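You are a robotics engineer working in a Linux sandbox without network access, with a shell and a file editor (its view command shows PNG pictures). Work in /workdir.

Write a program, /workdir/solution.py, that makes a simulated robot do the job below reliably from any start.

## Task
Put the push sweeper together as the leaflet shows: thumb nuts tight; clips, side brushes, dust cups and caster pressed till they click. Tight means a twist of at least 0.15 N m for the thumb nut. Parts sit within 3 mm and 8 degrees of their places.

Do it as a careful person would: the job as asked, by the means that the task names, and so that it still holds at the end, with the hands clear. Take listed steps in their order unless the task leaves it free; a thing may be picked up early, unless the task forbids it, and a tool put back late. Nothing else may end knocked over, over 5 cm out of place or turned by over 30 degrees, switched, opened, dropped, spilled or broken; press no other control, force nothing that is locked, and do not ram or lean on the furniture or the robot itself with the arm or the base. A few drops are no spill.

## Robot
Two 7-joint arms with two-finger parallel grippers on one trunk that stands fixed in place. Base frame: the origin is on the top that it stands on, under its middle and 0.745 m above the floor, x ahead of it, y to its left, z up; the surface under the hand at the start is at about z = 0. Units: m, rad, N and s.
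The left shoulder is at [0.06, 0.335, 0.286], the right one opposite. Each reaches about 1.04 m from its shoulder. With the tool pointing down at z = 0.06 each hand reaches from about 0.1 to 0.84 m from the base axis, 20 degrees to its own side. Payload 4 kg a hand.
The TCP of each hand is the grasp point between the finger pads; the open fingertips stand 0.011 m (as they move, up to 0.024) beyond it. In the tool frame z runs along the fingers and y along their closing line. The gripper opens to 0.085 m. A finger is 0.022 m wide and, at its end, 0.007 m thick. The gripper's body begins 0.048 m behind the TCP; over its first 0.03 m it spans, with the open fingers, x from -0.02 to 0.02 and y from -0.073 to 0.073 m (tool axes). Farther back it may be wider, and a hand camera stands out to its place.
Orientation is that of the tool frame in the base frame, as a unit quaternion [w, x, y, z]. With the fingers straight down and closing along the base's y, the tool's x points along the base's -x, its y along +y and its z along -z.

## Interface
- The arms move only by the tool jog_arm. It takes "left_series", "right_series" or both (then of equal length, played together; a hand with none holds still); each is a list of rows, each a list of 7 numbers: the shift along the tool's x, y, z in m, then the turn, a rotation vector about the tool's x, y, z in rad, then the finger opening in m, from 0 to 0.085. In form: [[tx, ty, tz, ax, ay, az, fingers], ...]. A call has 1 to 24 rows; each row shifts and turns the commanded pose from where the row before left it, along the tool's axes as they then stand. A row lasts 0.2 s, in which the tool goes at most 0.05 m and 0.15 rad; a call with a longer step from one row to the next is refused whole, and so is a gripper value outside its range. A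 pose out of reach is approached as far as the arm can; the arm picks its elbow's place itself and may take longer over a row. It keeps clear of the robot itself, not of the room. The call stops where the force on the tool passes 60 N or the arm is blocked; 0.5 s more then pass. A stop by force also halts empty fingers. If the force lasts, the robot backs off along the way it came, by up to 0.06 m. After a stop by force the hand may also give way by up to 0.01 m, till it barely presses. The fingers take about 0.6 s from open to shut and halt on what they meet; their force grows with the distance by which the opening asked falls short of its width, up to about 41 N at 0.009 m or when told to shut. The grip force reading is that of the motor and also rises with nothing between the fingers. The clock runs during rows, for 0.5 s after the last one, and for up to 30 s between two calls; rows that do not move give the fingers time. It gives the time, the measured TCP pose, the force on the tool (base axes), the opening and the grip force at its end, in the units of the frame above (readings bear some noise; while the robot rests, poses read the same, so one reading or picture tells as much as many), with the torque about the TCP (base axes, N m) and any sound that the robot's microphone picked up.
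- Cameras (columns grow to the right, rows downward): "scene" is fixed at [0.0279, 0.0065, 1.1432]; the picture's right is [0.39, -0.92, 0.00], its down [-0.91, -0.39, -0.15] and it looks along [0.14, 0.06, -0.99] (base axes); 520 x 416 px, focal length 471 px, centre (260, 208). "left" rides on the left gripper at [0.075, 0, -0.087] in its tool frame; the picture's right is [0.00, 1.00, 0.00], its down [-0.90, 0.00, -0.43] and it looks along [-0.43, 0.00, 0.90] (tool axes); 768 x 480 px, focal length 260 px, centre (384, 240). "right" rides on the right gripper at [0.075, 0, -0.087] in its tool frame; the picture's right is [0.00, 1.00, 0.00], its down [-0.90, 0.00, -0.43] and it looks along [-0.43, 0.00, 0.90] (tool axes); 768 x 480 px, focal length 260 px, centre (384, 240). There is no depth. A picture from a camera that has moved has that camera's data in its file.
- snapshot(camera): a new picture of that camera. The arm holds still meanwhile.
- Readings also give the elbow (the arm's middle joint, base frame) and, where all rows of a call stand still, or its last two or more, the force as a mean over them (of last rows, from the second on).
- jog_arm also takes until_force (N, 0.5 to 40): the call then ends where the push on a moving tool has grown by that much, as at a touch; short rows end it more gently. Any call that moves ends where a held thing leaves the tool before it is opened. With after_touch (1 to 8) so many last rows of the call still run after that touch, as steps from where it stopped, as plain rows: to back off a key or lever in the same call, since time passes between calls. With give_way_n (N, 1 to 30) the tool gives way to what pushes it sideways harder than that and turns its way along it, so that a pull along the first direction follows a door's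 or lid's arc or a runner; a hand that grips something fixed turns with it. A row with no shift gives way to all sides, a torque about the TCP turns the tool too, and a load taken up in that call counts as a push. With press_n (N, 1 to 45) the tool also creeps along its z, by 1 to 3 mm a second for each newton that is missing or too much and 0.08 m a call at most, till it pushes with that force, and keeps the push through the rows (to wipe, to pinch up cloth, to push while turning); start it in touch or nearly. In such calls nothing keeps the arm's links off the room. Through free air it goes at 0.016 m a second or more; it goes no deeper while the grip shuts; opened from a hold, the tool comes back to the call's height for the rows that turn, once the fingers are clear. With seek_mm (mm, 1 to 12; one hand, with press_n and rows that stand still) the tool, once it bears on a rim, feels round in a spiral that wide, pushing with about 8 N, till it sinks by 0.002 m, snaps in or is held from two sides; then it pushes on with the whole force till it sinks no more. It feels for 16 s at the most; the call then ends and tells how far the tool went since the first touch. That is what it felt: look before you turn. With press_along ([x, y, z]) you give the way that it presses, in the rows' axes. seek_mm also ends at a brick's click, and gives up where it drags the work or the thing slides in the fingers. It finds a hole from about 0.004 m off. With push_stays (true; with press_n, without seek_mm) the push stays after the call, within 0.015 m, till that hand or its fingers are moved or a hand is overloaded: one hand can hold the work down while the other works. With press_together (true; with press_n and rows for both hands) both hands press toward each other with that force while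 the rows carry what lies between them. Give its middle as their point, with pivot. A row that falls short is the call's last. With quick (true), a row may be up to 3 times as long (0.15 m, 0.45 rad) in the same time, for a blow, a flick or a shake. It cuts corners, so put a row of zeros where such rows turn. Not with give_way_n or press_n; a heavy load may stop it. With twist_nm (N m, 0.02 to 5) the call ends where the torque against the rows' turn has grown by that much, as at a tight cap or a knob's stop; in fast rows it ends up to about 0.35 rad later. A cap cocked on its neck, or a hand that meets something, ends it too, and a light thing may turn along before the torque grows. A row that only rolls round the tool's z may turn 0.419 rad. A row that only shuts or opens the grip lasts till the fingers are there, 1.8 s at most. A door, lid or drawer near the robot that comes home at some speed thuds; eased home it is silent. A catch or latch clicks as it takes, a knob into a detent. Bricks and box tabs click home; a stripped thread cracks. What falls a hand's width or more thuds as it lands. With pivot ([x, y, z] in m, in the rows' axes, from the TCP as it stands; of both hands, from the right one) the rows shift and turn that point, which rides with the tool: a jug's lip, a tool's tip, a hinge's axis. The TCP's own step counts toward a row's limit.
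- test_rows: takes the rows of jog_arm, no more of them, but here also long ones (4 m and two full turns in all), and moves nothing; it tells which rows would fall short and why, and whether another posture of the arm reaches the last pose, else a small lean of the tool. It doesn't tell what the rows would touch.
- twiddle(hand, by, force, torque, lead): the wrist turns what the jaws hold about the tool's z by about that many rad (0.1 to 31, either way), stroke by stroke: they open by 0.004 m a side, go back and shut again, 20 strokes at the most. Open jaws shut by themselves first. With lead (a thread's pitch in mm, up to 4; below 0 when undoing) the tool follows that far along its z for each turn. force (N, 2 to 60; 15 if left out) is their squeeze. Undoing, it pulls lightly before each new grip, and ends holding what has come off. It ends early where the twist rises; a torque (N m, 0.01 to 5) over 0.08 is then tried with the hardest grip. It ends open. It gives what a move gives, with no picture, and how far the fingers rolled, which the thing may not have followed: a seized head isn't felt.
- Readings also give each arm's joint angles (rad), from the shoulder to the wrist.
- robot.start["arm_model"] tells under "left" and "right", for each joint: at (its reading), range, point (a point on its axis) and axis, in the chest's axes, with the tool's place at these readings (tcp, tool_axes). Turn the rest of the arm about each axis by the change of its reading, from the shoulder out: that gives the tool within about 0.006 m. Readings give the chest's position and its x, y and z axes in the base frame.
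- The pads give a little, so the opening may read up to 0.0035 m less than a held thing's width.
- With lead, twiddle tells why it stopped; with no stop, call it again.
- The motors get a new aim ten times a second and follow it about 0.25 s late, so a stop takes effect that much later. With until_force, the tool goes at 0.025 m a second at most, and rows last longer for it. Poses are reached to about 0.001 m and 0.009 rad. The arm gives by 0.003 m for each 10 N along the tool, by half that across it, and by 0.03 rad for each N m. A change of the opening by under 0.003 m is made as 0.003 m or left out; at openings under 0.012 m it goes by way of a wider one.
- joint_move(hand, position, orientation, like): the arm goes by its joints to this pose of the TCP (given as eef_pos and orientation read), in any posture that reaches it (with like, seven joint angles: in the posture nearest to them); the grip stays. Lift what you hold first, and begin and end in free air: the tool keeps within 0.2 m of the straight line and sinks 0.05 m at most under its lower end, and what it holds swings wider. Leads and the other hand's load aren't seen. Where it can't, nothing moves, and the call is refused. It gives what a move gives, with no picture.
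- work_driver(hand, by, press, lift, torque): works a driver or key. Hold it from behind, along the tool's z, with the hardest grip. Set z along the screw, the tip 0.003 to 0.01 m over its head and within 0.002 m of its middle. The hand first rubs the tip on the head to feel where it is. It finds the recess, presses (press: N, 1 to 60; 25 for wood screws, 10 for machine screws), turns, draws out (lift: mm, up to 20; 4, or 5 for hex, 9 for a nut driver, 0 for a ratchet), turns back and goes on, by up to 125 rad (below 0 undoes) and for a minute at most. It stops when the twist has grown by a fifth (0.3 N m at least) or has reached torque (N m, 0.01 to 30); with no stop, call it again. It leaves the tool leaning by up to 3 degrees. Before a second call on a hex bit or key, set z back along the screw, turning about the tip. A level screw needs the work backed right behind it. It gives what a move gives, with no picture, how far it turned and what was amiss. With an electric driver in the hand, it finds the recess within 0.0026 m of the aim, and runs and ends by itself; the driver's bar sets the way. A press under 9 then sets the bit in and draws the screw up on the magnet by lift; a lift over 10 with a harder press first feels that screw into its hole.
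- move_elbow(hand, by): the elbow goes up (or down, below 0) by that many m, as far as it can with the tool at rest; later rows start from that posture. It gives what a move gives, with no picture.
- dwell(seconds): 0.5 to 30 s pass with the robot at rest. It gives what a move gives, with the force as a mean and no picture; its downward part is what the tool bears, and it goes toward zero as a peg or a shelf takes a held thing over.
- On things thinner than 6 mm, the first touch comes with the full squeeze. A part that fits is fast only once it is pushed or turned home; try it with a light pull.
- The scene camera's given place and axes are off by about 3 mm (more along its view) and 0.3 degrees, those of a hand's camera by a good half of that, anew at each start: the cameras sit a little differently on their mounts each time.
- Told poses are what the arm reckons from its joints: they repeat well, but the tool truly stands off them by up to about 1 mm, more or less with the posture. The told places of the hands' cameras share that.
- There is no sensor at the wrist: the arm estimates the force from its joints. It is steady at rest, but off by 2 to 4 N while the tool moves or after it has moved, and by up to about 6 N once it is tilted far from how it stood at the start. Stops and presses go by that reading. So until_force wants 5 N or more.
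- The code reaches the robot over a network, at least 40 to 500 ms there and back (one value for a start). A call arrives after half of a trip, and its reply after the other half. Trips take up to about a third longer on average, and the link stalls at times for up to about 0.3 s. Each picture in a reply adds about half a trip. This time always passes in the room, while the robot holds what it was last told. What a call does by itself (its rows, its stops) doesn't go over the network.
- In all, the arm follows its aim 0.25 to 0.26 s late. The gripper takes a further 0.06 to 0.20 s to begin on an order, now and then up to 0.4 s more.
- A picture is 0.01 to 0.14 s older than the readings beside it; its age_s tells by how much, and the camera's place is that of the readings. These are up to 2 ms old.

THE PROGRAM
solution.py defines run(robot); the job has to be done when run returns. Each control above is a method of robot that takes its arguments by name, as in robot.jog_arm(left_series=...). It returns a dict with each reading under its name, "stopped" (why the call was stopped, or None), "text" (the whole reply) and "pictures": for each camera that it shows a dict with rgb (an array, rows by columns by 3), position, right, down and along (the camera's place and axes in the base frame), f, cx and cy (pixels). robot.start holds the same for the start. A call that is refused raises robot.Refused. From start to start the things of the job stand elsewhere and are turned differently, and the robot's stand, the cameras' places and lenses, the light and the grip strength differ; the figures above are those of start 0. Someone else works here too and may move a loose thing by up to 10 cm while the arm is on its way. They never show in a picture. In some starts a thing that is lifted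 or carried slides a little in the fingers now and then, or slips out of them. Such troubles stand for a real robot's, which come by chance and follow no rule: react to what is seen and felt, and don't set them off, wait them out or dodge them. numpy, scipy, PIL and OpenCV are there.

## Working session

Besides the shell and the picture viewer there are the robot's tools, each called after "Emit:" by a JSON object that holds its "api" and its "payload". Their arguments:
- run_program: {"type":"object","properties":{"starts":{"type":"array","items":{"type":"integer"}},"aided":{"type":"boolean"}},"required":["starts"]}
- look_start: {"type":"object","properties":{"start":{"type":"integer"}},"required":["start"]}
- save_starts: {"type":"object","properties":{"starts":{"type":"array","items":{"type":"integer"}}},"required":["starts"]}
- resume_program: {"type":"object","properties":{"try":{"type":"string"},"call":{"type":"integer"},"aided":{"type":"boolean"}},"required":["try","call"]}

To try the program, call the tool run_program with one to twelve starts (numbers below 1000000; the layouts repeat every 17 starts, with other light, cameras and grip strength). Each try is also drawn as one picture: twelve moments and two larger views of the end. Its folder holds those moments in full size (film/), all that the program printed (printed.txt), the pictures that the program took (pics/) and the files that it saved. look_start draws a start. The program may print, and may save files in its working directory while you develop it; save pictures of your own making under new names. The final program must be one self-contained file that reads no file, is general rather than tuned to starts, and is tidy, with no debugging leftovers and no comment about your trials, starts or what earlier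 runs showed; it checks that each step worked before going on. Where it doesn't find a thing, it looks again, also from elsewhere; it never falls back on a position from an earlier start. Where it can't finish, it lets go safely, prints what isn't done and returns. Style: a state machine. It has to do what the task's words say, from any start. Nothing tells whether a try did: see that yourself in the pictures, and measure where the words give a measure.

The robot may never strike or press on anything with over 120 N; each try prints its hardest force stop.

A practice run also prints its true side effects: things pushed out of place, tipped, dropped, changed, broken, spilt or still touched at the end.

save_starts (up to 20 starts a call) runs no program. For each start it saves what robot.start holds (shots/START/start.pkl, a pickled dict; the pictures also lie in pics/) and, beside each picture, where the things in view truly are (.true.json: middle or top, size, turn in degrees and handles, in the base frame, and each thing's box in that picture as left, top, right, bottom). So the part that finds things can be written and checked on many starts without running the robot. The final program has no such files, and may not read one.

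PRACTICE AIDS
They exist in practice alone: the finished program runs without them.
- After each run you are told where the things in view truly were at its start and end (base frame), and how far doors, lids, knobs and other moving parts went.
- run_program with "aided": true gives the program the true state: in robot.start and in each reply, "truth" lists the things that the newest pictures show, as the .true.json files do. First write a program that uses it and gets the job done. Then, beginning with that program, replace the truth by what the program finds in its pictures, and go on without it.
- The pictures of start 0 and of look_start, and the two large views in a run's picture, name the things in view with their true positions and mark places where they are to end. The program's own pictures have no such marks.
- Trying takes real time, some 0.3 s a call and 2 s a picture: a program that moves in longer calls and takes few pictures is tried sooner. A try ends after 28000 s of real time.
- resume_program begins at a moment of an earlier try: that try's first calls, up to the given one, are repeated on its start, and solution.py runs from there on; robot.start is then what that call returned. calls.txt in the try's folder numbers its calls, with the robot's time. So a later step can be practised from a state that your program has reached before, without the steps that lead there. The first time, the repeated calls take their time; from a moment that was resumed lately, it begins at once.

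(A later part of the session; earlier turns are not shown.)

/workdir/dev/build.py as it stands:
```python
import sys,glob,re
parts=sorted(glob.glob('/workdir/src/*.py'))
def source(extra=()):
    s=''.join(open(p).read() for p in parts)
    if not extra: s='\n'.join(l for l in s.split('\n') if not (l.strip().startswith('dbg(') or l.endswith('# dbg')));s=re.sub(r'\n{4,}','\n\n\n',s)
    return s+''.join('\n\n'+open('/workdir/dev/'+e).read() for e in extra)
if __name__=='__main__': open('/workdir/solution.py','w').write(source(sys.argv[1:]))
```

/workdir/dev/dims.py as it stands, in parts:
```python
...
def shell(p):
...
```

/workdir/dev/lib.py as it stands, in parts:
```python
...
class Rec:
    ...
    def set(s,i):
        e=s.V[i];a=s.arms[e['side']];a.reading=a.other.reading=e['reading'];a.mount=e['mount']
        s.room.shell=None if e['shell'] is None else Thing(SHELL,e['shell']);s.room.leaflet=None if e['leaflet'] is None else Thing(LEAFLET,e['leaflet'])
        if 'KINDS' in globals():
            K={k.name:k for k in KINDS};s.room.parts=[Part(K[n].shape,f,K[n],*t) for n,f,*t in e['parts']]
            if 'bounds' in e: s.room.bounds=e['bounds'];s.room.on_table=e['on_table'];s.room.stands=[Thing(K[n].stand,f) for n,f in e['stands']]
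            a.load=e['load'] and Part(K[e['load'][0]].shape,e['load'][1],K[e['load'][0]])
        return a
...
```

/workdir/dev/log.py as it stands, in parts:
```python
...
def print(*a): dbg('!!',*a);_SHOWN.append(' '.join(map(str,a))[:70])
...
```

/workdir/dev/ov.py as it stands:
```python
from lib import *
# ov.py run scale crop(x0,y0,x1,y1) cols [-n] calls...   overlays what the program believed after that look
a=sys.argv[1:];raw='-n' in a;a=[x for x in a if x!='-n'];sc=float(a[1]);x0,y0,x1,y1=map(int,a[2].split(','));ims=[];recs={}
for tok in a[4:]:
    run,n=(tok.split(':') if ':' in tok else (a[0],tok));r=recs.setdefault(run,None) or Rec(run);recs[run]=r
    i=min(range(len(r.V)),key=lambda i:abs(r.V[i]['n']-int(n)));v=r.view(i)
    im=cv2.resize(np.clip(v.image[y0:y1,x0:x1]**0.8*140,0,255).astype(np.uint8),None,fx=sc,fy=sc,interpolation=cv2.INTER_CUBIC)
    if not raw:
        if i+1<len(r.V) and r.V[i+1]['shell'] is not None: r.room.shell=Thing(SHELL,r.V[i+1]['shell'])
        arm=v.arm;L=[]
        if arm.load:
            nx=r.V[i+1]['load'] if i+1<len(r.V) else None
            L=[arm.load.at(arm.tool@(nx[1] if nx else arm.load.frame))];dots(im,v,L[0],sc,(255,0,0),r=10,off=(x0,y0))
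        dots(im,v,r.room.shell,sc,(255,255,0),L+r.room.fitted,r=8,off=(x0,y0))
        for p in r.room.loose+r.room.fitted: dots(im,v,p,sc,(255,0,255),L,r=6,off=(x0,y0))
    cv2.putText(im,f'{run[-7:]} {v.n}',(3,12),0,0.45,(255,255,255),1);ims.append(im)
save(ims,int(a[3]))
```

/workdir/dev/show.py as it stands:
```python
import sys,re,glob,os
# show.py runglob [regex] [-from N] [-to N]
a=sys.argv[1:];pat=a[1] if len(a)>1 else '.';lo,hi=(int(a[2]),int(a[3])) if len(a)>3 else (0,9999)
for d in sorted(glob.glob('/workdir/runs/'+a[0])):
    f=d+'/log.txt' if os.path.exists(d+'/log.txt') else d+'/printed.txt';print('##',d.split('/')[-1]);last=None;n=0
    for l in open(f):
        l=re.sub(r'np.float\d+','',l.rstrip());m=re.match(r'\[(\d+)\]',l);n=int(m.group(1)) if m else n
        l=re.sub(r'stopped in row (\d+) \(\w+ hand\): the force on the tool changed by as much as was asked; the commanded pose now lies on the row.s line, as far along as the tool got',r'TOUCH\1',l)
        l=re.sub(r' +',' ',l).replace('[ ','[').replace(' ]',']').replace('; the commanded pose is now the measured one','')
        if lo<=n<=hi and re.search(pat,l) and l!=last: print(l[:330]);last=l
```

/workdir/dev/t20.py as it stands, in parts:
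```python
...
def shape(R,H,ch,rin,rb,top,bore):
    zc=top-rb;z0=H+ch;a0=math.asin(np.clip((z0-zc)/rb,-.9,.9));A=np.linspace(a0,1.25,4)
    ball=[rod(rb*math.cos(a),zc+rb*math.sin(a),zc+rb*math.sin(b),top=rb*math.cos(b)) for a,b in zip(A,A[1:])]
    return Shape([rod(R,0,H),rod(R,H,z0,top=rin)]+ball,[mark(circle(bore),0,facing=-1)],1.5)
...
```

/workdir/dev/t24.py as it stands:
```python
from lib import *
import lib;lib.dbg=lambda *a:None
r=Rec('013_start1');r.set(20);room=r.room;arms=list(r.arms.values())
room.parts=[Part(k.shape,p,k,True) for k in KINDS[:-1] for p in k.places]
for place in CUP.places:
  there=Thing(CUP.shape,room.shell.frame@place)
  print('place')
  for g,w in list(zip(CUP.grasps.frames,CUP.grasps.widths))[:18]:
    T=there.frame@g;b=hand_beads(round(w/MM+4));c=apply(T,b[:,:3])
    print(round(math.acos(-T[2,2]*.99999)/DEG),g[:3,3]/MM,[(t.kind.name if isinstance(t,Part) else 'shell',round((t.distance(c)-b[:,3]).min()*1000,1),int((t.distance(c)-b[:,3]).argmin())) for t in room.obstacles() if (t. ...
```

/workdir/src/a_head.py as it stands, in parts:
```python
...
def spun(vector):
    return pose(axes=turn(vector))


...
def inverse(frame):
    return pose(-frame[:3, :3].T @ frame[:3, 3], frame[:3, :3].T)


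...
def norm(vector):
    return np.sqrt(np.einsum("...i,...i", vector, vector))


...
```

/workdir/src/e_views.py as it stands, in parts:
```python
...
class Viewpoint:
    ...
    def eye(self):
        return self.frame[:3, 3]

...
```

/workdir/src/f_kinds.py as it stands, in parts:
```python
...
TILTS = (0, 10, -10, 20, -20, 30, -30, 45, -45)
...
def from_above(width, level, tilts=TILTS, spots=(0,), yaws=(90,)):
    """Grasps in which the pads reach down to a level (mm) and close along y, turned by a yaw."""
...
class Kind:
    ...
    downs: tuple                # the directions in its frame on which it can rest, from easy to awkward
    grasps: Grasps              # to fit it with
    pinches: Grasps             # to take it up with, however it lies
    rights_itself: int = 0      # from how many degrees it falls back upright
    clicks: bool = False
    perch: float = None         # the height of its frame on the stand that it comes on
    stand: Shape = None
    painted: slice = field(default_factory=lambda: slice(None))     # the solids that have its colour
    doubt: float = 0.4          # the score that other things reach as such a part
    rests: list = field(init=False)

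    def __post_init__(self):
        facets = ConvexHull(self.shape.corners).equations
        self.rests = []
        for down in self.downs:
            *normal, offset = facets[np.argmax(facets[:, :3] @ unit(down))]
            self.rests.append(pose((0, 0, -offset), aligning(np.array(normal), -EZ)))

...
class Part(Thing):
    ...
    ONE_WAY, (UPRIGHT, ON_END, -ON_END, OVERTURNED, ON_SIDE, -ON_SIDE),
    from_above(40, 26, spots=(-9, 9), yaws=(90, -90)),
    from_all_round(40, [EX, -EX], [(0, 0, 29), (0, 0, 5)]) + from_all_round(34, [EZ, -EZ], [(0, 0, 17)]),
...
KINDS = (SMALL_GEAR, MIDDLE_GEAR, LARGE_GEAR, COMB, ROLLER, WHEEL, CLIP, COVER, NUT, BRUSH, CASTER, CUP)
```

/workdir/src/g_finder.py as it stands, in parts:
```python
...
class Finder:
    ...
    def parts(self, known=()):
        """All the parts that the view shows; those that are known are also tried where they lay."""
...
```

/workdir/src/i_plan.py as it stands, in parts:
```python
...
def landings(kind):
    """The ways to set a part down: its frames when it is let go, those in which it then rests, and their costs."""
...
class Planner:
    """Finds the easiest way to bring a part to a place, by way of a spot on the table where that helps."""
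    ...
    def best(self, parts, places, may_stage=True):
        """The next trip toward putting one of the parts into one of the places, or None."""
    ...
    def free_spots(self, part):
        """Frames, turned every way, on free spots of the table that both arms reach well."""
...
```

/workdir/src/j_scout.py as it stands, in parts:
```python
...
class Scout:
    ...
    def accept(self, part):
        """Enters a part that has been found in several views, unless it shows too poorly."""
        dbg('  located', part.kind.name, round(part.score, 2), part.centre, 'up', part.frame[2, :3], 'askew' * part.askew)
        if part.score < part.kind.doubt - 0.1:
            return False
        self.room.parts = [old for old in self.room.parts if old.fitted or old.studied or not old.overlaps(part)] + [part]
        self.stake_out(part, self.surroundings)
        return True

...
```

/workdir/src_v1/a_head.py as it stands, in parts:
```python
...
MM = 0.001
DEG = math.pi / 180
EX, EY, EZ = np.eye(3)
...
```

```bash
cd /workdir && python - <<'E'
def sub(path, old, new, count=1):
    s=open(path).read(); assert old in s, (path, old[:60]); open(path,'w').write(s.replace(old,new,count))
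sub('src/f_kinds.py','from_above(40, 26, spots=(-9, 9), yaws=(90, -90))','from_above(40, 28.5, TILTS[:7], (-9, 9), (90, -90))')
sub('src/f_kinds.py','''    doubt: float = 0.4          # the score that other things reach as such a part''','''    doubt: float = None         # the score that other things reach as such a part''')
sub('src/f_kinds.py','''        facets = ConvexHull(self.shape.corners).equations
''','''        self.doubt = self.doubt or (0.4 if self.is_grey else 0.3)
        facets = ConvexHull(self.shape.corners).equations
''')
sub('src/j_scout.py','if part.score < part.kind.doubt - 0.1:','if part.score < max(part.kind.doubt - 0.1, 0.3):')
E
cd dev; python t24.py | cut -c1-150 | head -16
cat > t25.py <<'E'
from lib import *
import lib;lib.dbg=lambda *a:None
# trips needed from every rest, at random spots
r=Rec(sys.argv[1]);r.set(20);room=r.room;arms=list(r.arms.values());pl=Planner(room,arms);base=list(room.parts);rng=np.random.default_rng(int(sys.argv[2]))
for a in arms:a.load=None
for kind in [k for k in KINDS if len(sys.argv)<4 or k.name[:4] in sys.argv[3:]]:
  for ri,rest in enumerate(kind.rests):
    room.parts=[p for p in base if KINDS.index(p.kind)>KINDS.index(kind) and p.score>0.5]+[Part(k.shape,p,k,True) for k in KINDS[:KINDS.index(kind)] for p in k.places]
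    for p in room.parts:p.evidence=1
    spots=pl.free_spots(Part(kind.shape,rest,kind));f=spots[rng.integers(len(spots))]@spun(EZ*rng.uniform(0,1))@rest
    part=Part(kind.shape,f,kind,evidence=1);out=[];t=time.time()
    for n in range(5):
        room.parts.append(part);plan=pl.best([part],kind.places[:1],n==0);room.parts.remove(part)
        if not plan: out.append('NONE');break
        T=part.frame@plan.grasp;T2=(room.shell.frame if plan.place is not None else np.eye(4))@plan.goal@plan.grasp
        out.append(f"{plan.arm.side[0]} {plan.cost:.1f} w{plan.width/MM:.0f} {math.acos(-T[2,2]*.9999)/DEG:.0f}>{math.acos(-T2[2,2]*.9999)/DEG:.0f}")
        if plan.place is not None: break
        fr,rs,_=landings(kind);k=np.argmin([norm(f[2,:3]-plan.goal[2,:3]) for f in fr]);part=Part(kind.shape,plan.goal@inverse(fr[k])@rs[k],kind,evidence=1)
    print(kind.name,ri,' | '.join(out),round(time.time()-t))
E
python t25.py 013_start1 0 > /tmp/a.txt 2>&1 & python t25.py 013_start4 1 > /tmp/b.txt 2>&1; wait; paste -d'\n' /tmp/a.txt /tmp/b.txt
```

```text
place
0 [-0.    -9.    51.193] [('roller', np.float64(-2.9), 48), ('clip', np.float64(1.6), 49)]
10 [-0.    -7.624 52.759] [('roller', np.float64(-2.4), 48), ('clip', np.float64(2.1), 49)]
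10 [ -0.    -10.376  52.759] [('roller', np.float64(-2.4), 50), ('clip', np.float64(3.6), 49)]
20 [-0.    -6.059 53.587] [('roller', np.float64(-2.1), 48), ('clip', np.float64(2.2), 49)]
20 [ -0.    -11.941  53.587] [('roller', np.float64(-2.1), 50), ('clip', np.float64(3.6), 48)]
30 [-0.    -4.148 53.653] [('roller', np.float64(-2.0), 48), ('clip', np.float64(1.7), 49)]
30 [ -0.    -13.852  53.653] [('roller', np.float64(-2.0), 50), ('clip', np.float64(3.9), 48)]
0 [ 0.     9.    51.193] [('roller', np.float64(1.4), 51), ('clip', np.float64(1.3), 49)]
10 [ 0.    10.376 52.759] [('roller', np.float64(0.0), 35), ('clip', np.float64(1.6), 48)]
10 [ 0.     7.624 52.759] [('roller', np.float64(0.5), 51), ('clip', np.float64(1.6), 48)]
20 [ 0.    11.941 53.587] [('roller', np.float64(1.3), 35), ('clip', np.float64(1.6), 48)]
20 [ 0.     6.059 53.587] [('roller', np.float64(0.2), 51), ('clip', np.float64(1.6), 48)]
30 [ 0.    13.852 53.653] [('roller', np.float64(2.9), 35), ('clip', np.float64(1.6), 48)]
30 [ 0.     4.148 53.653] [('roller', np.float64(-0.3), 51), ('clip', np.float64(1.6), 48)]
0 [-0.     9.    51.193] [('roller', np.float64(1.4), 21), ('clip', np.float64(1.3), 21)]
small gear 0 l 0.9 w14 1>1 1
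small gear 0 l 0.5 w14 1>1 2
small gear 1 r 5.9 w26 29>60 | l 0.5 w14 1>1 4
small gear 1 r 9.3 w26 1>1 | r 9.2 w26 1>1 | r 9.2 w26 1>1 | r 9.2 w26 1>1 | r 9.2 w26 1>1 21
small gear 2 l 10.0 w26 30>31 | l 9.5 w26 16>16 | l 9.2 w26 1>1 | l 9.2 w26 1>1 | l 9.2 w26 1>1 26
small gear 2 l 10.1 w26 30>31 | r 9.3 w26 1>1 | r 9.2 w26 1>1 | r 9.2 w26 1>1 | r 9.2 w26 1>1 20
middle gear 0 r 0.5 w14 1>1 2
middle gear 0 r 0.5 w14 1>1 2
middle gear 1 r 9.4 w30 9>9 | l 5.8 w30 36>60 | l 0.6 w14 1>1 12
middle gear 1 l 6.0 w30 51>45 | l 0.5 w14 1>1 5
middle gear 2 l 9.9 w30 30>24 | l 9.3 w30 9>9 | l 9.3 w30 9>9 | l 9.3 w30 9>9 | l 9.3 w30 9>9 27
middle gear 2 l 9.9 w30 30>24 | r 9.4 w30 6>6 | r 9.3 w30 6>6 | r 9.3 w30 6>6 | r 9.3 w30 6>6 23
large gear 0 l 0.7 w14 1>1 1
large gear 0 l 1.9 w14 10>10 1
large gear 1 r 9.5 w41 16>16 | l 9.3 w41 1>1 | r 6.2 w41 29>60 | l 0.7 w14 1>1 17
large gear 1 l 10.1 w41 20>16 | r 9.5 w41 1>1 | l 5.9 w41 46>45 | r 0.8 w14 1>1 13
comb 0 r 0.5 w10 10>10 0
comb 0 r 0.2 w10 1>1 0
comb 1 r 4.4 w10 30>60 | l 0.5 w10 1>1 2
comb 1 l 9.6 w37 15>15 | l 3.5 w10 45>45 | l 0.3 w10 1>1 6
comb 2 r 10.2 w37 1>1 | l 10.2 w37 1>1 | l 10.2 w37 1>1 | l 10.2 w37 1>1 | l 10.2 w37 1>1 10
comb 2 l 11.1 w37 15>15 | l 10.3 w37 15>15 | l 10.3 w37 15>15 | l 10.3 w37 15>15 | l 10.3 w37 15>15 10
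roller 0 l 2.0 w43 1>20 1
roller 0 r 2.3 w43 1>20 1
wheel 0 r 0.4 w14 1>1 0
wheel 0 l 1.8 w52 15>15 | l 0.3 w14 10>1 6
wheel 1 r 3.0 w52 42>30 | r 0.5 w14 10>1 9
wheel 1 r 2.9 w52 42>30 | r 0.3 w14 1>1 12
clip 0 l 0.3 w27 1>1 0
clip 0 l 0.3 w27 1>1 0
clip 1 l 3.8 w34 30>40 | l 0.3 w27 1>1 2
clip 1 r 4.1 w34 30>50 | l 0.3 w27 1>1 2
clip 2 l 3.7 w27 30>50 | l 0.4 w27 1>1 2
clip 2 l 4.4 w27 30>40 | r 0.4 w27 1>1 3
clip 3 l 11.2 w27 1>1 | l 11.2 w27 1>1 | l 11.2 w27 1>1 | l 11.2 w27 1>1 | l 11.2 w27 1>1 18
clip 3 l 11.2 w27 1>1 | l 11.2 w27 1>1 | l 11.2 w27 1>1 | l 11.2 w27 1>1 | l 11.2 w27 1>1 13
cover 0 r 0.5 w46 1>1 0
cover 0 l 0.5 w46 1>1 0
thumb nut 0 r 0.6 w25 1>1 0
thumb nut 0 r 2.6 w25 30>30 | r 0.3 w25 1>1 5
thumb nut 1 r 5.0 w25 30>40 | r 0.3 w25 1>1 3
thumb nut 1 l 3.7 w25 30>50 | r 0.3 w25 1>1 2
side brush 0 l 0.3 w28 1>1 3
side brush 0 r 0.5 w28 1>1 3
side brush 1 l 5.0 w28 45>45 | l 0.3 w28 1>1 9
side brush 1 l 4.9 w28 45>45 | l 0.3 w28 1>1 9
caster 0 l 0.6 w22 1>1 1
caster 0 l 0.3 w22 1>1 1
caster 1 l 3.8 w22 30>50 | l 0.4 w22 1>1 5
caster 1 r 3.9 w22 30>50 | r 0.3 w22 1>1 4
dust cup 0 l 0.9 w40 1>1 0
dust cup 0 l 0.9 w40 1>1 0
dust cup 1 l 4.0 w40 45>45 | r 0.9 w40 1>1 2
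dust cup 1 l 4.2 w40 45>45 | l 0.9 w40 1>1 2
dust cup 2 l 4.4 w40 30>50 | r 1.0 w40 10>10 2
dust cup 2 r 4.6 w40 30>40 | r 0.8 w40 1>1 2
dust cup 3 l 11.8 w40 30>60 | l 4.2 w40 30>50 | r 0.9 w40 1>1 4
dust cup 3 l 11.1 w40 45>45 | r 5.3 w40 15>55 | r 1.0 w40 1>1 5
dust cup 4 r 11.3 w34 30>60 | l 9.4 w34 15>15 | r 4.2 w40 45>45 | r 0.8 w40 1>1 6
dust cup 4 l 12.2 w34 1>1 | l 12.1 w34 45>45 | l 4.9 w40 15>55 | l 0.9 w40 1>1 5
dust cup 5 l 11.3 w34 30>60 | r 9.5 w34 15>15 | r 9.4 w34 15>15 | r 9.4 w34 15>15 | r 9.4 w34 15>15 10
dust cup 5 l 11.2 w34 45>45 | l 4.9 w40 15>55 | l 0.9 w40 1>1 3
```

```bash
cd /workdir && python dev/build.py log.py && python -c "import ast;ast.parse(open('solution.py').read())" && python -m pyflakes solution.py 2>/dev/null | head; ls runs | tail -2
```

```text
013_start5
013_start7
```

Emit:
{"api": "run_program", "payload": {"starts": [0,1,2,4]}}

```text
start 0: the program ran to its end; ended at 1385 s after 647 calls; force stops 1, the hardest at 71 N; side effects: none; picture: runs/014_start0/film.png
truly, at the start (base frame, m): sweeper shell middle [0.304, 0.04, 0.023], turned -90.0 degrees; small gear middle [0.125, 0.071, 0.01], turned -119.0 degrees; middle gear middle [0.416, 0.458, 0.01], turned -157.0 degrees; large gear middle [0.341, 0.417, 0.019], turned -75.0 degrees; sweeper wheel middle [0.453, -0.277, 0.033], turned -88.0 degrees; small gear middle [0.233, -0.191, 0.01], turned -22.0 degrees; middle gear middle [0.286, -0.309, 0.01], turned 62.0 degrees; large gear middle [0.146, -0.079, 0.019], turned 55.0 degrees; sweeper wheel middle [0.454, -0.33, 0.033], turned -88.0 degrees; brush roller middle [0.45, -0.171, 0.033], turned -88.0 degrees; lint comb middle [0.196, 0.271, 0.019], turned -149.0 degrees; gear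 cover middle [0.452, 0.047, 0.013], turned -96.0 degrees; axle clip middle [0.156, 0.366, 0.008], turned 148.0 degrees; dust cup middle [0.454, 0.384, 0.017], turned -166.0 degrees; thumb nut middle [0.21, 0.35, 0.008], turned 87.0 degrees; side brush middle [0.22, 0.547, 0.009], turned 124.0 degrees
truly, at the end (base frame, m): sweeper shell middle [0.099, -0.127, 0.034], turned 11.0 degrees; small gear middle [0.186, -0.105, 0.031], turned -19.0 degrees; middle gear middle [0.02, -0.114, 0.029], turned 12.0 degrees; large gear middle [0.003, -0.083, 0.033], turned -13.0 degrees; sweeper wheel middle [0.212, -0.124, 0.044], turned 11.0 degrees; small gear middle [0.01, -0.138, 0.031], turned 87.0 degrees; middle gear middle [0.169, -0.085, 0.029], turned 143.0 degrees; large gear middle [0.173, -0.05, 0.033], turned 104.0 degrees; sweeper wheel middle [-0.006, -0.165, 0.044], turned 11.0 degrees; brush roller middle [0.102, -0.145, 0.044], turned 11.0 degrees; lint comb middle [0.096, -0.111, 0.031], turned -169.0 degrees; gear cover middle [0.452, 0.047, 0.013], turned -96.0 degrees; axle clip middle [0.02, -0.16, 0.05], turned -170.0 degrees; dust cup middle [0.454, 0.384, 0.017], turned -166.0 degrees; thumb nut middle [0.21, 0.35, 0.008], turned 87.0 degrees; side brush middle [0.22, 0.547, 0.009], turned 124.0 degrees
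11 msgs: SET_ASIDE: the right arm was stopped in row 5 (right hand): the force  | SET_ASIDE: the right hand falls short of its aim | SET_ASIDE: the right arm was stopped (right hand): the arm was blocked | not done: clip (2), cover (1), thumb nut (2), side brush (2), caster ( cpu 233

start 1: the program ran to its end; ended at 2043 s after 990 calls; force stops 0; side effects: none; picture: runs/014_start1/film.png
truly, at the start (base frame, m): sweeper shell middle [0.304, -0.167, 0.023], turned -88.0 degrees; small gear middle [0.451, 0.109, 0.01], turned 105.0 degrees; middle gear middle [0.304, 0.394, 0.01], turned -98.0 degrees; large gear middle [0.441, 0.336, 0.019], turned -122.0 degrees; sweeper wheel middle [0.456, -0.476, 0.033], turned -88.0 degrees; middle gear middle [0.562, -0.576, 0.01], turned -153.0 degrees; large gear middle [0.383, -0.663, 0.019], turned 64.0 degrees; sweeper wheel middle [0.456, -0.529, 0.033], turned -88.0 degrees; brush roller middle [0.453, -0.37, 0.033], turned -88.0 degrees; lint comb middle [0.436, 0.01, 0.019], turned 178.0 degrees; gear cover middle [0.451, -0.152, 0.013], turned -91.0 degrees; axle clip middle [0.339, 0.248, 0.008], turned 56.0 degrees; dust cup middle [0.256, 0.094, 0.017], turned 39.0 degrees; side brush middle [0.141, 0.219, 0.009], turned 101.0 degrees; axle clip middle [0.294, -0.344, 0.008], turned -161.0 degrees; dust cup middle [0.112, -0.212, 0.017], turned -34.0 degrees
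truly, at the end (base frame, m): sweeper shell middle [0.27, 0.021, 0.042], turned -124.0 degrees; small gear middle [0.325, 0.092, 0.044], turned -146.0 degrees; middle gear middle [0.251, -0.057, 0.031], turned -94.0 degrees; large gear middle [0.369, 0.058, 0.045], turned 168.0 degrees; sweeper wheel middle [0.318, 0.124, 0.058], turned 56.0 degrees; small gear middle [0.225, -0.057, 0.034], turned -58.0 degrees; middle gear middle [0.336, 0.068, 0.04], turned 39.0 degrees; large gear middle [0.273, -0.085, 0.035], turned -101.0 degrees; sweeper wheel middle [0.192, -0.063, 0.045], turned -124.0 degrees; brush roller middle [0.254, 0.03, 0.052], turned -124.0 degrees; lint comb middle [0.283, 0.012, 0.039], turned -124.0 degrees; gear cover middle [0.45, -0.152, 0.013], turned -93.0 degrees; axle clip middle [0.149, -0.115, 0.008], turned -179.0 degrees; dust cup middle [0.29, 0.191, 0.017], turned 33.0 degrees; side brush middle [0.141, 0.219, 0.009], turned 101.0 degrees; axle clip middle [0.34, -0.17, 0.008], turned -60.0 degrees
17 msgs: RELEASE: the left hand falls short of its aim | SET_ASIDE: the right hand falls short of its aim | ALIGN: the shell doesn't show where it should be | not done: clip (2), cover (1), thumb nut (2), side brush (2), caster ( cpu 380

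start 2: the program ran to its end; ended at 1829 s after 830 calls; force stops 1, the hardest at 60 N; side effects: none; picture: runs/014_start2/film.png
truly, at the start (base frame, m): sweeper shell middle [0.304, 0.146, 0.023], turned -90.0 degrees; small gear middle [0.223, 0.365, 0.01], turned 45.0 degrees; middle gear middle [0.091, 0.426, 0.01], turned 21.0 degrees; large gear middle [0.385, 0.355, 0.019], turned -36.0 degrees; sweeper wheel middle [0.451, -0.195, 0.033], turned -90.0 degrees; small gear middle [0.526, -0.184, 0.01], turned -30.0 degrees; middle gear middle [0.28, -0.225, 0.01], turned -85.0 degrees; sweeper wheel middle [0.449, -0.248, 0.033], turned -90.0 degrees; brush roller middle [0.451, -0.089, 0.033], turned -90.0 degrees; lint comb middle [0.071, 0.509, 0.019], turned -5.0 degrees; gear cover middle [0.45, 0.143, 0.013], turned -89.0 degrees; axle clip middle [0.449, 0.351, 0.008], turned 79.0 degrees; dust cup middle [0.288, 0.543, 0.017], turned 169.0 degrees; thumb nut middle [0.514, 0.413, 0.008], turned 85.0 degrees; side brush middle [0.481, 0.572, 0.009], turned -2.0 degrees; axle clip middle [0.145, 0.208, 0.008], turned 73.0 degrees
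truly, at the end (base frame, m): sweeper shell middle [0.25, -0.05, 0.023], turned -10.0 degrees; small gear middle [0.339, -0.059, 0.021], turned 0.0 degrees; middle gear middle [0.18, -0.008, 0.021], turned 7.0 degrees; large gear middle [0.175, 0.026, 0.03], turned 26.0 degrees; sweeper wheel middle [0.356, -0.088, 0.031], turned -10.0 degrees; small gear middle [0.162, -0.028, 0.021], turned 110.0 degrees; middle gear middle [0.329, -0.035, 0.021], turned 172.0 degrees; large gear middle [0.346, -0.004, 0.03], turned 141.0 degrees; sweeper wheel middle [0.135, -0.049, 0.031], turned -10.0 degrees; brush roller middle [0.247, -0.069, 0.031], turned -10.0 degrees; lint comb middle [0.252, -0.034, 0.023], turned 170.0 degrees; gear cover middle [0.45, 0.143, 0.013], turned -89.0 degrees; axle clip middle [0.33, -0.083, 0.037], turned -10.0 degrees; dust cup middle [0.288, 0.543, 0.017], turned 169.0 degrees; thumb nut middle [0.514, 0.413, 0.008], turned 85.0 degrees; side brush middle [0.481, 0.572, 0.009], turned -2.0 degrees
9 msgs: SET_ASIDE: the right arm was stopped in row 5 (right hand): the force  | GRASP: the clip is no longer where it was | GRASP: the fingers met something on their way to the clip | not done: clip (2), cover (1), thumb nut (2), side brush (2), caster ( cpu 350

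start 4: the program ran to its end; ended at 1925 s after 716 calls; force stops 0; side effects: none; picture: runs/014_start4/film.png
truly, at the start (base frame, m): sweeper shell middle [0.268, -0.048, 0.023], turned -87.0 degrees; small gear middle [0.327, 0.344, 0.01], turned 80.0 degrees; middle gear middle [0.416, 0.303, 0.01], turned 125.0 degrees; large gear middle [0.162, 0.418, 0.019], turned -177.0 degrees; sweeper wheel middle [0.451, -0.395, 0.033], turned -90.0 degrees; small gear middle [0.334, -0.247, 0.01], turned -58.0 degrees; middle gear middle [0.129, -0.241, 0.01], turned -180.0 degrees; sweeper wheel middle [0.449, -0.448, 0.033], turned -90.0 degrees; brush roller middle [0.451, -0.289, 0.033], turned -90.0 degrees; lint comb middle [0.316, 0.226, 0.019], turned 23.0 degrees; gear cover middle [0.46, -0.071, 0.013], turned -94.0 degrees; axle clip middle [0.433, 0.245, 0.008], turned -162.0 degrees; dust cup middle [0.339, 0.144, 0.017], turned -15.0 degrees; thumb nut middle [0.26, 0.169, 0.008], turned -156.0 degrees; side brush middle [0.455, 0.124, 0.009], turned 12.0 degrees; axle clip middle [0.163, -0.337, 0.008], turned 133.0 degrees
truly, at the end (base frame, m): sweeper shell middle [0.266, -0.048, 0.023], turned -87.0 degrees; small gear middle [0.277, -0.137, 0.021], turned -143.0 degrees; middle gear middle [0.291, 0.029, 0.021], turned -170.0 degrees; large gear middle [0.323, 0.042, 0.03], turned 149.0 degrees; sweeper wheel middle [0.253, -0.161, 0.031], turned -87.0 degrees; small gear middle [0.267, 0.042, 0.021], turned 1.0 degrees; middle gear middle [0.298, -0.122, 0.021], turned 174.0 degrees; large gear middle [0.046, -0.463, 0.019], turned -178.0 degrees; sweeper wheel middle [0.242, 0.063, 0.031], turned -87.0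 degrees; brush roller middle [0.248, -0.048, 0.031], turned 93.0 degrees; lint comb middle [0.282, -0.046, 0.023], turned -87.0 degrees; gear cover middle [0.46, -0.071, 0.013], turned -94.0 degrees; axle clip middle [0.243, 0.036, 0.037], turned 93.0 degrees; dust cup middle [0.339, 0.144, 0.017], turned -15.0 degrees; thumb nut middle [0.26, 0.169, 0.008], turned -156.0 degrees; side brush middle [0.455, 0.124, 0.009], turned 12.0 degrees
26 msgs: ALIGN: the wheel has slipped out | RELEASE: the left hand falls short of its aim | SEARCH: there is no room to take a look | not done: clip (2), cover (1), thumb nut (2), side brush (2), caster ( cpu 372
```

```bash
cd /workdir && python dev/show.py '014_start0' '.' | awk '/PLAN clip/{f=1} f' | head -70; python dev/show.py '014_start*' '!!|REFUSED' | cut -c1-200
```

```text
[350] PLAN clip left 0.62 [-0.019 0.086 0.029] [0.173 -0.176 0.008] w 26.6 lean 0 0
[350] APPROACH 646.0
[353] notice ['side br0.86', 'clip0.84', 'dust cu0.83']
[353] seen 0.84 True [-2.52 -1.85 0.] [0. -0. 1.3]
[353] GRASP 655.1
[355] close 0.8 [0.1 0.16 -0.04] [0. -0. 0.2]
[364] width 27.2 missed [-0.17 0.33 -0.66] [-0.3 0. 0.2] [0.1 1. 1.4]
[365] ALIGN 670.8
[367] load 0.27 0.48 [0. 0. -0.1] 8.9 27.2
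[367] SLID
[367] shell 0.82 [-2.45 3.67 0.15] [-0. 8.9 0.]
[367] ALIGN 682.0
[369] load 0.61 0.64 [-0. 0.2 0.4] 9.3 27.2
[369] shell 0.83 [-0.34 -0.02 0.02] [-0.1 -0. -0.]
[371] load 0.41 0.61 [0. 0.1 -1.3] 17.2 27.2
[371] SLID
[371] shell 0.84 [-5.94 0.01 -0.59] [-0. 17.2 0.1]
[372] ALIGN 696.1
[374] load 0.54 0.6 [3. 0. -0.] 1.4 27.2
[374] shell 0.83 [-0.1 0.28 0.06] [0. -0.1 -0.1]
[376] load 0.45 0.64 [3.5 0. 0.] 3.5 27.2
[376] SLID
[376] shell 0.85 [1.85 -0.36 1.19] [-0.1 3.5 0.1]
[376] INSERT 699.5
[377] blocked 5.4 [1.8 -5.3 7.9] to go 13.5
[378] insert 0 gap 14.2 [0.9 0.2] [1.1 -1.5 0.3]
[380] load 0.54 0.59 [-2.5 0. 0.] 7.2 27.2
[380] shell 0.82 [2.35 0.09 1.6] [-0.1 0. 0.2]
[382] blocked 6.3 [-0.4 1.2 8.] to go 13.2
[383] insert 1 gap 14.6 [0.3 0.1] [0. -0.4 1.1]
[385] load 0.55 0.72 [4.8 -0. 0.] 2.2 27.2
[385] SLID
[385] shell 0.84 [4.19 0.73 2.07] [-0.1 2.2 0.3]
[387] blocked 2.9 [0.3 0.7 3.6] to go 9.5
[388] insert 2 gap 11.5 [2. 1.2] [0.7 1. -0.1]
[390] load 0.58 0.52 [-0.2 0. 0.] 0.1 26.8
[390] shell 0.82 [5.06 3.04 3.27] [-0.3 0. 0.5]
[392] blocked 2.7 [0.6 -0.1 5.5] to go 9.3
[393] insert 3 gap 10.6 [-0.1 2.1] [0.4 0.1 0.1]
[395] load 0.6 0.57 [0.8 0. 0.] 9.9 26.8
[395] shell 0.0 [0. 0. 0.] [0. 0. 0.]
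[395] !! INSERT: the shell doesn't show where it should be
[395] RECOVER 716.6
[396] SET_ASIDE 718.5
[398] load 0.46 0.47 [-0. 0. -1.2] 2.6 26.8
[398] missed thumb nut [0.213 0.35 0.008] 0.4
[398] notice ['clip0.77', 'dust cu0.85', 'caster0.67^', 'clip0.43^']
[403] blocked 2.1 [0.1 -0.1 7.4] to go 2.2
[408] missed caster [0.472 0.181 0.013] 0.14
[408] notice ['clip0.90', 'clip0.79', 'dust cu0.89', 'caster0.66^']
[408] CHOOSE 734.6
[408] SEARCH 734.6
[410] notice ['clip0.93', 'clip0.59', 'dust cu0.91', 'cover0.77', 'caster0.66^', 'caster0.41^']
[410] CHOOSE 740.1
[410] SEARCH 740.1
[416] located clip 0.82 [0.422 0.258 0.008] up [0.006 -0.004 1.]
[416] CHOOSE 765.1
[416] PLAN clip left 0.41 [-0.019 -0.086 0.029] [0.422 0.258 0.008] w 26.6 lean 0 0
[416] APPROACH 765.1
[418] notice ['clip0.83', 'dust cu0.86']
[418] seen 0.83 True [0. 0. 0.] [0. 0. 0.]
[418] GRASP 772.4
[420] close 0.81 [0. -0.19 -0.07] [-0. 0. -0.4]
[429] width 27.2 missed [-0.69 0.32 -0.62] [-0.2 0.1 -0.1] [-0.5 1.1 0.4]
[430] ALIGN 788.0
[432] load 0.44 0.53 [-0. 0. -1.2] 11.3 27.2
[432] shell 0.89 [1.02 -1.38 -0.12] [-0.1 0.2 -0.1]
[434] load 0.5 0.53 [-0. 0.1 0.3] 0.7 27.2
[434] shell 0.85 [-0.1 -0.26 0.11] [-0.1 -0. 0.]
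[434] INSERT 801.6
## 014_start0
[78] !! GRASP: the small gear is no longer where it was
[395] !! INSERT: the shell doesn't show where it should be
[440] !! RELEASE: the left hand falls short of its aim
[503] !! ALIGN: the shell doesn't show where it should be
[552] !! RELEASE: the right hand falls short of its aim
[609] !! SET_ASIDE: the right arm was stopped in row 5 (right hand): the force on the tool passed its limit at 71 N (the readings are from after the stop)
[617] !! SET_ASIDE: the right hand falls short of its aim
[624] !! SET_ASIDE: the right hand falls short of its aim
[626] !! SET_ASIDE: the right arm was stopped (right hand): the arm was blocked (hand on something outside)
[630] !! SET_ASIDE: the right hand falls short of its aim
[647] !! not done: clip (2), cover (1), thumb nut (2), side brush (2), caster (1), dust cup (2)
## 014_start1
[363] !! CHECK: the roller doesn't sit in its place
[529] !! RELEASE: the left hand falls short of its aim
[581] !! SET_ASIDE: the right hand falls short of its aim
[585] !! SET_ASIDE: the right hand falls short of its aim
[589] !! SET_ASIDE: the right hand falls short of its aim
[636] !! ALIGN: the shell doesn't show where it should be
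[670] !! ALIGN: the shell doesn't show where it should be
[705] !! ALIGN: the shell doesn't show where it should be
[739] !! ALIGN: the shell doesn't show where it should be
[773] !! ALIGN: the shell doesn't show where it should be
[807] !! ALIGN: the shell doesn't show where it should be
[841] !! ALIGN: the shell doesn't show where it should be
[875] !! ALIGN: the shell doesn't show where it should be
[909] !! ALIGN: the shell doesn't show where it should be
[943] !! ALIGN: the shell doesn't show where it should be
[977] !! ALIGN: the shell doesn't show where it should be
[990] !! not done: clip (2), cover (1), thumb nut (2), side brush (2), caster (1), dust cup (2)
## 014_start2
[369] !! INSERT: the comb doesn't go into its place
[529] !! RELEASE: the left hand falls short of its aim
[592] !! RELEASE: the right hand falls short of its aim
[656] !! SET_ASIDE: the left hand falls short of its aim
[698] !! ALIGN: the shell doesn't show where it should be
[702] !! SET_ASIDE: the right arm was stopped in row 5 (right hand): the force on the tool passed its limit at 60 N (the readings are from after the stop)
[731] !! GRASP: the clip is no longer where it was
[777] !! GRASP: the fingers met something on their way to the clip
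[830] !! not done: clip (2), cover (1), thumb nut (2), side brush (2), caster (1), dust cup (2)
## 014_start4
[44] !! GRASP: the small gear is no longer where it was
[201] !! CHOOSE: no grasp on the large gear can be reached
[209] !! CHOOSE: no grasp on the large gear can be reached
[228] !! CHOOSE: no grasp on the large gear can be reached
[241] !! CHOOSE: no grasp on the large gear can be reached
[315] !! ALIGN: the shell doesn't show where it should be
[506] !! ALIGN: the wheel has slipped out
[661] !! RELEASE: the left hand falls short of its aim
[715] !! SEARCH: there is no room to take a look
[716] !! not done: clip (2), cover (1), thumb nut (2), side brush (2), caster (1), dust cup (2)
```

```bash
cd /workdir && python dev/show.py '014_start0' '.' 434 446; python dev/show.py '014_start2' '.' 505 535;  python - <<'E'
import pickle,numpy as np
np.set_printoptions(precision=4,suppress=True,linewidth=200)
L=pickle.load(open('runs/014_start2/log.pkl','rb'))
for i in range(520,533):
    c,a,r=L['calls'][i]
    if c!='snapshot':print(i+1,c,len(a.get('left_series',[])),np.array(a.get('left_series',[[0]])[0]),r['left_eef_pos'],r['left_width'],r['left_wrist_force'],r['stopped'])
E
```

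```text
## 014_start0
[434] load 0.5 0.53 [-0. 0.1 0.3] 0.7 27.2
[434] shell 0.85 [-0.1 -0.26 0.11] [-0.1 -0. 0.]
[434] INSERT 801.6
[437] insert 0 gap 1.3 [0.1 0.] [-0.7 1.6 2.6]
[438] heard: snap
[438] push 18 gap 0.3 [-3.3 5.6 19.] True
[438] RELEASE 807.8
[440] !! RELEASE: the left hand falls short of its aim
[440] RECOVER 811.5
[444] notice ['dust cu0.92', 'thumb n0.82']
[444] CHOOSE 815.5
[444] SEARCH 815.5
[446] notice ['cover0.94', 'dust cu0.88', 'thumb n0.78', 'caster0.76^']
[446] CHOOSE 820.4
[446] SEARCH 820.4
## 014_start2
[506] close 0.77 [0.1 0.19 -0.13] [0. 0. 0.6]
[515] width 27.2 missed [0.13 0.12 -0.06] [0.2 -0. -0.] [-0.2 -3.2 2.8]
[516] ALIGN 861.9
[518] load 0.15 0.54 [0. -0. -2.7] 12.7 27.2
[518] SLID
[518] shell 0.88 [-4.38 -3.04 -2.33] [-0.1 12.7 0.2]
[518] ALIGN 866.1
[520] load 0.62 0.6 [0.8 0. 0.] 0.7 26.9
[520] shell 0.79 [0.04 -1.22 0.18] [-0. -0. 0.1]
[522] load 0.25 0.58 [1.6 -0. 0.] 2.0 26.9
[522] SLID
[522] shell 0.81 [0.63 0.13 0.04] [0. 2. -0.1]
[522] INSERT 879.2
[525] insert 0 gap 1.4 [-0. -0.4] [-1.1 -1.6 1.8]
[526] push 18 gap 1.0 [-2.6 0.7 18.9] False
[527] heard: snap
[527] push 30 gap -5.0 [-2.5 3.9 26.6] True
[527] RELEASE 888.6
[529] !! RELEASE: the left hand falls short of its aim
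[529] RECOVER 892.4
[533] notice ['clip0.87', 'cover0.51']
[533] CHOOSE 896.6
[533] SEARCH 896.6
[535] notice ['side br0.91', 'dust cu0.92', 'cover0.89', 'caster0.76^', 'thumb n0.66', 'dust cu0.59^', 'thumb n0.44^']
[535] CHOOSE 903.9
[535] SEARCH 903.9
521 jog_arm 3 [-0.0024 -0.0004  0.0107 -0.0001 -0.0002  0.0003  0.    ] [0.283, 0.0542, 0.0716] 0.0269 [-0.9, -2.5, 2.4] None
523 jog_arm 2 [-0.0001  0.0001  0.0018  0.0002  0.0178 -0.0007  0.    ] [0.2826, 0.0551, 0.0683] 0.0269 [0.0, -1.6, 3.4] None
524 jog_arm 2 [-0.0005  0.      0.0017  0.     -0.      0.      0.    ] [0.2826, 0.0549, 0.0648] 0.0269 [-0.9, -2.3, 2.6] None
525 jog_arm 2 [-0.0005  0.      0.0017  0.     -0.      0.      0.    ] [0.2829, 0.0545, 0.0613] 0.0269 [-1.1, -1.6, 1.8] None
526 jog_arm 10 [0. 0. 0. 0. 0. 0. 0.] [0.2831, 0.0542, 0.0609] 0.0269 [-2.6, 0.7, 18.9] None
527 jog_arm 10 [0. 0. 0. 0. 0. 0. 0.] [0.2828, 0.0546, 0.0549] 0.0269 [-2.5, 3.9, 26.6] None
528 jog_arm 1 [0.     0.     0.     0.     0.     0.     0.0312] [0.2829, 0.0545, 0.0554] 0.0313 [0.1, -1.6, 3.5] None
529 jog_arm 6 [ 0.0018  0.     -0.0071  0.      0.      0.      0.0312] [0.2832, 0.054, 0.0884] 0.0313 [-0.9, -0.9, 1.7] None
530 jog_arm 1 [0.     0.     0.     0.     0.     0.     0.0372] [0.2832, 0.054, 0.0881] 0.0372 [-0.9, -0.8, 1.8] None
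531 jog_arm 4 [ 0.0019  0.     -0.0072  0.      0.      0.      0.0372] [0.2835, 0.0539, 0.118] 0.0372 [-0.8, -2.0, 2.8] None
532 jog_arm 1 [0.    0.    0.    0.    0.    0.    0.085] [0.283, 0.0549, 0.1176] 0.0852 [0.6, -1.8, 3.1] None
```

```bash
cd /workdir/dev && python ov.py 014_start0 2.6 304,230,464,400 4 -n 367 371 432 434 014_start2:518 014_start2:520 014_start2:522 014_start2:506 && cp ../v/a.png ../v/b.png && python ov.py 014_start0 2.6 304,230,464,400 4 367 371 432 434 014_start2:518 014_start2:520 014_start2:522 014_start2:506
```

```text
(no output)
```

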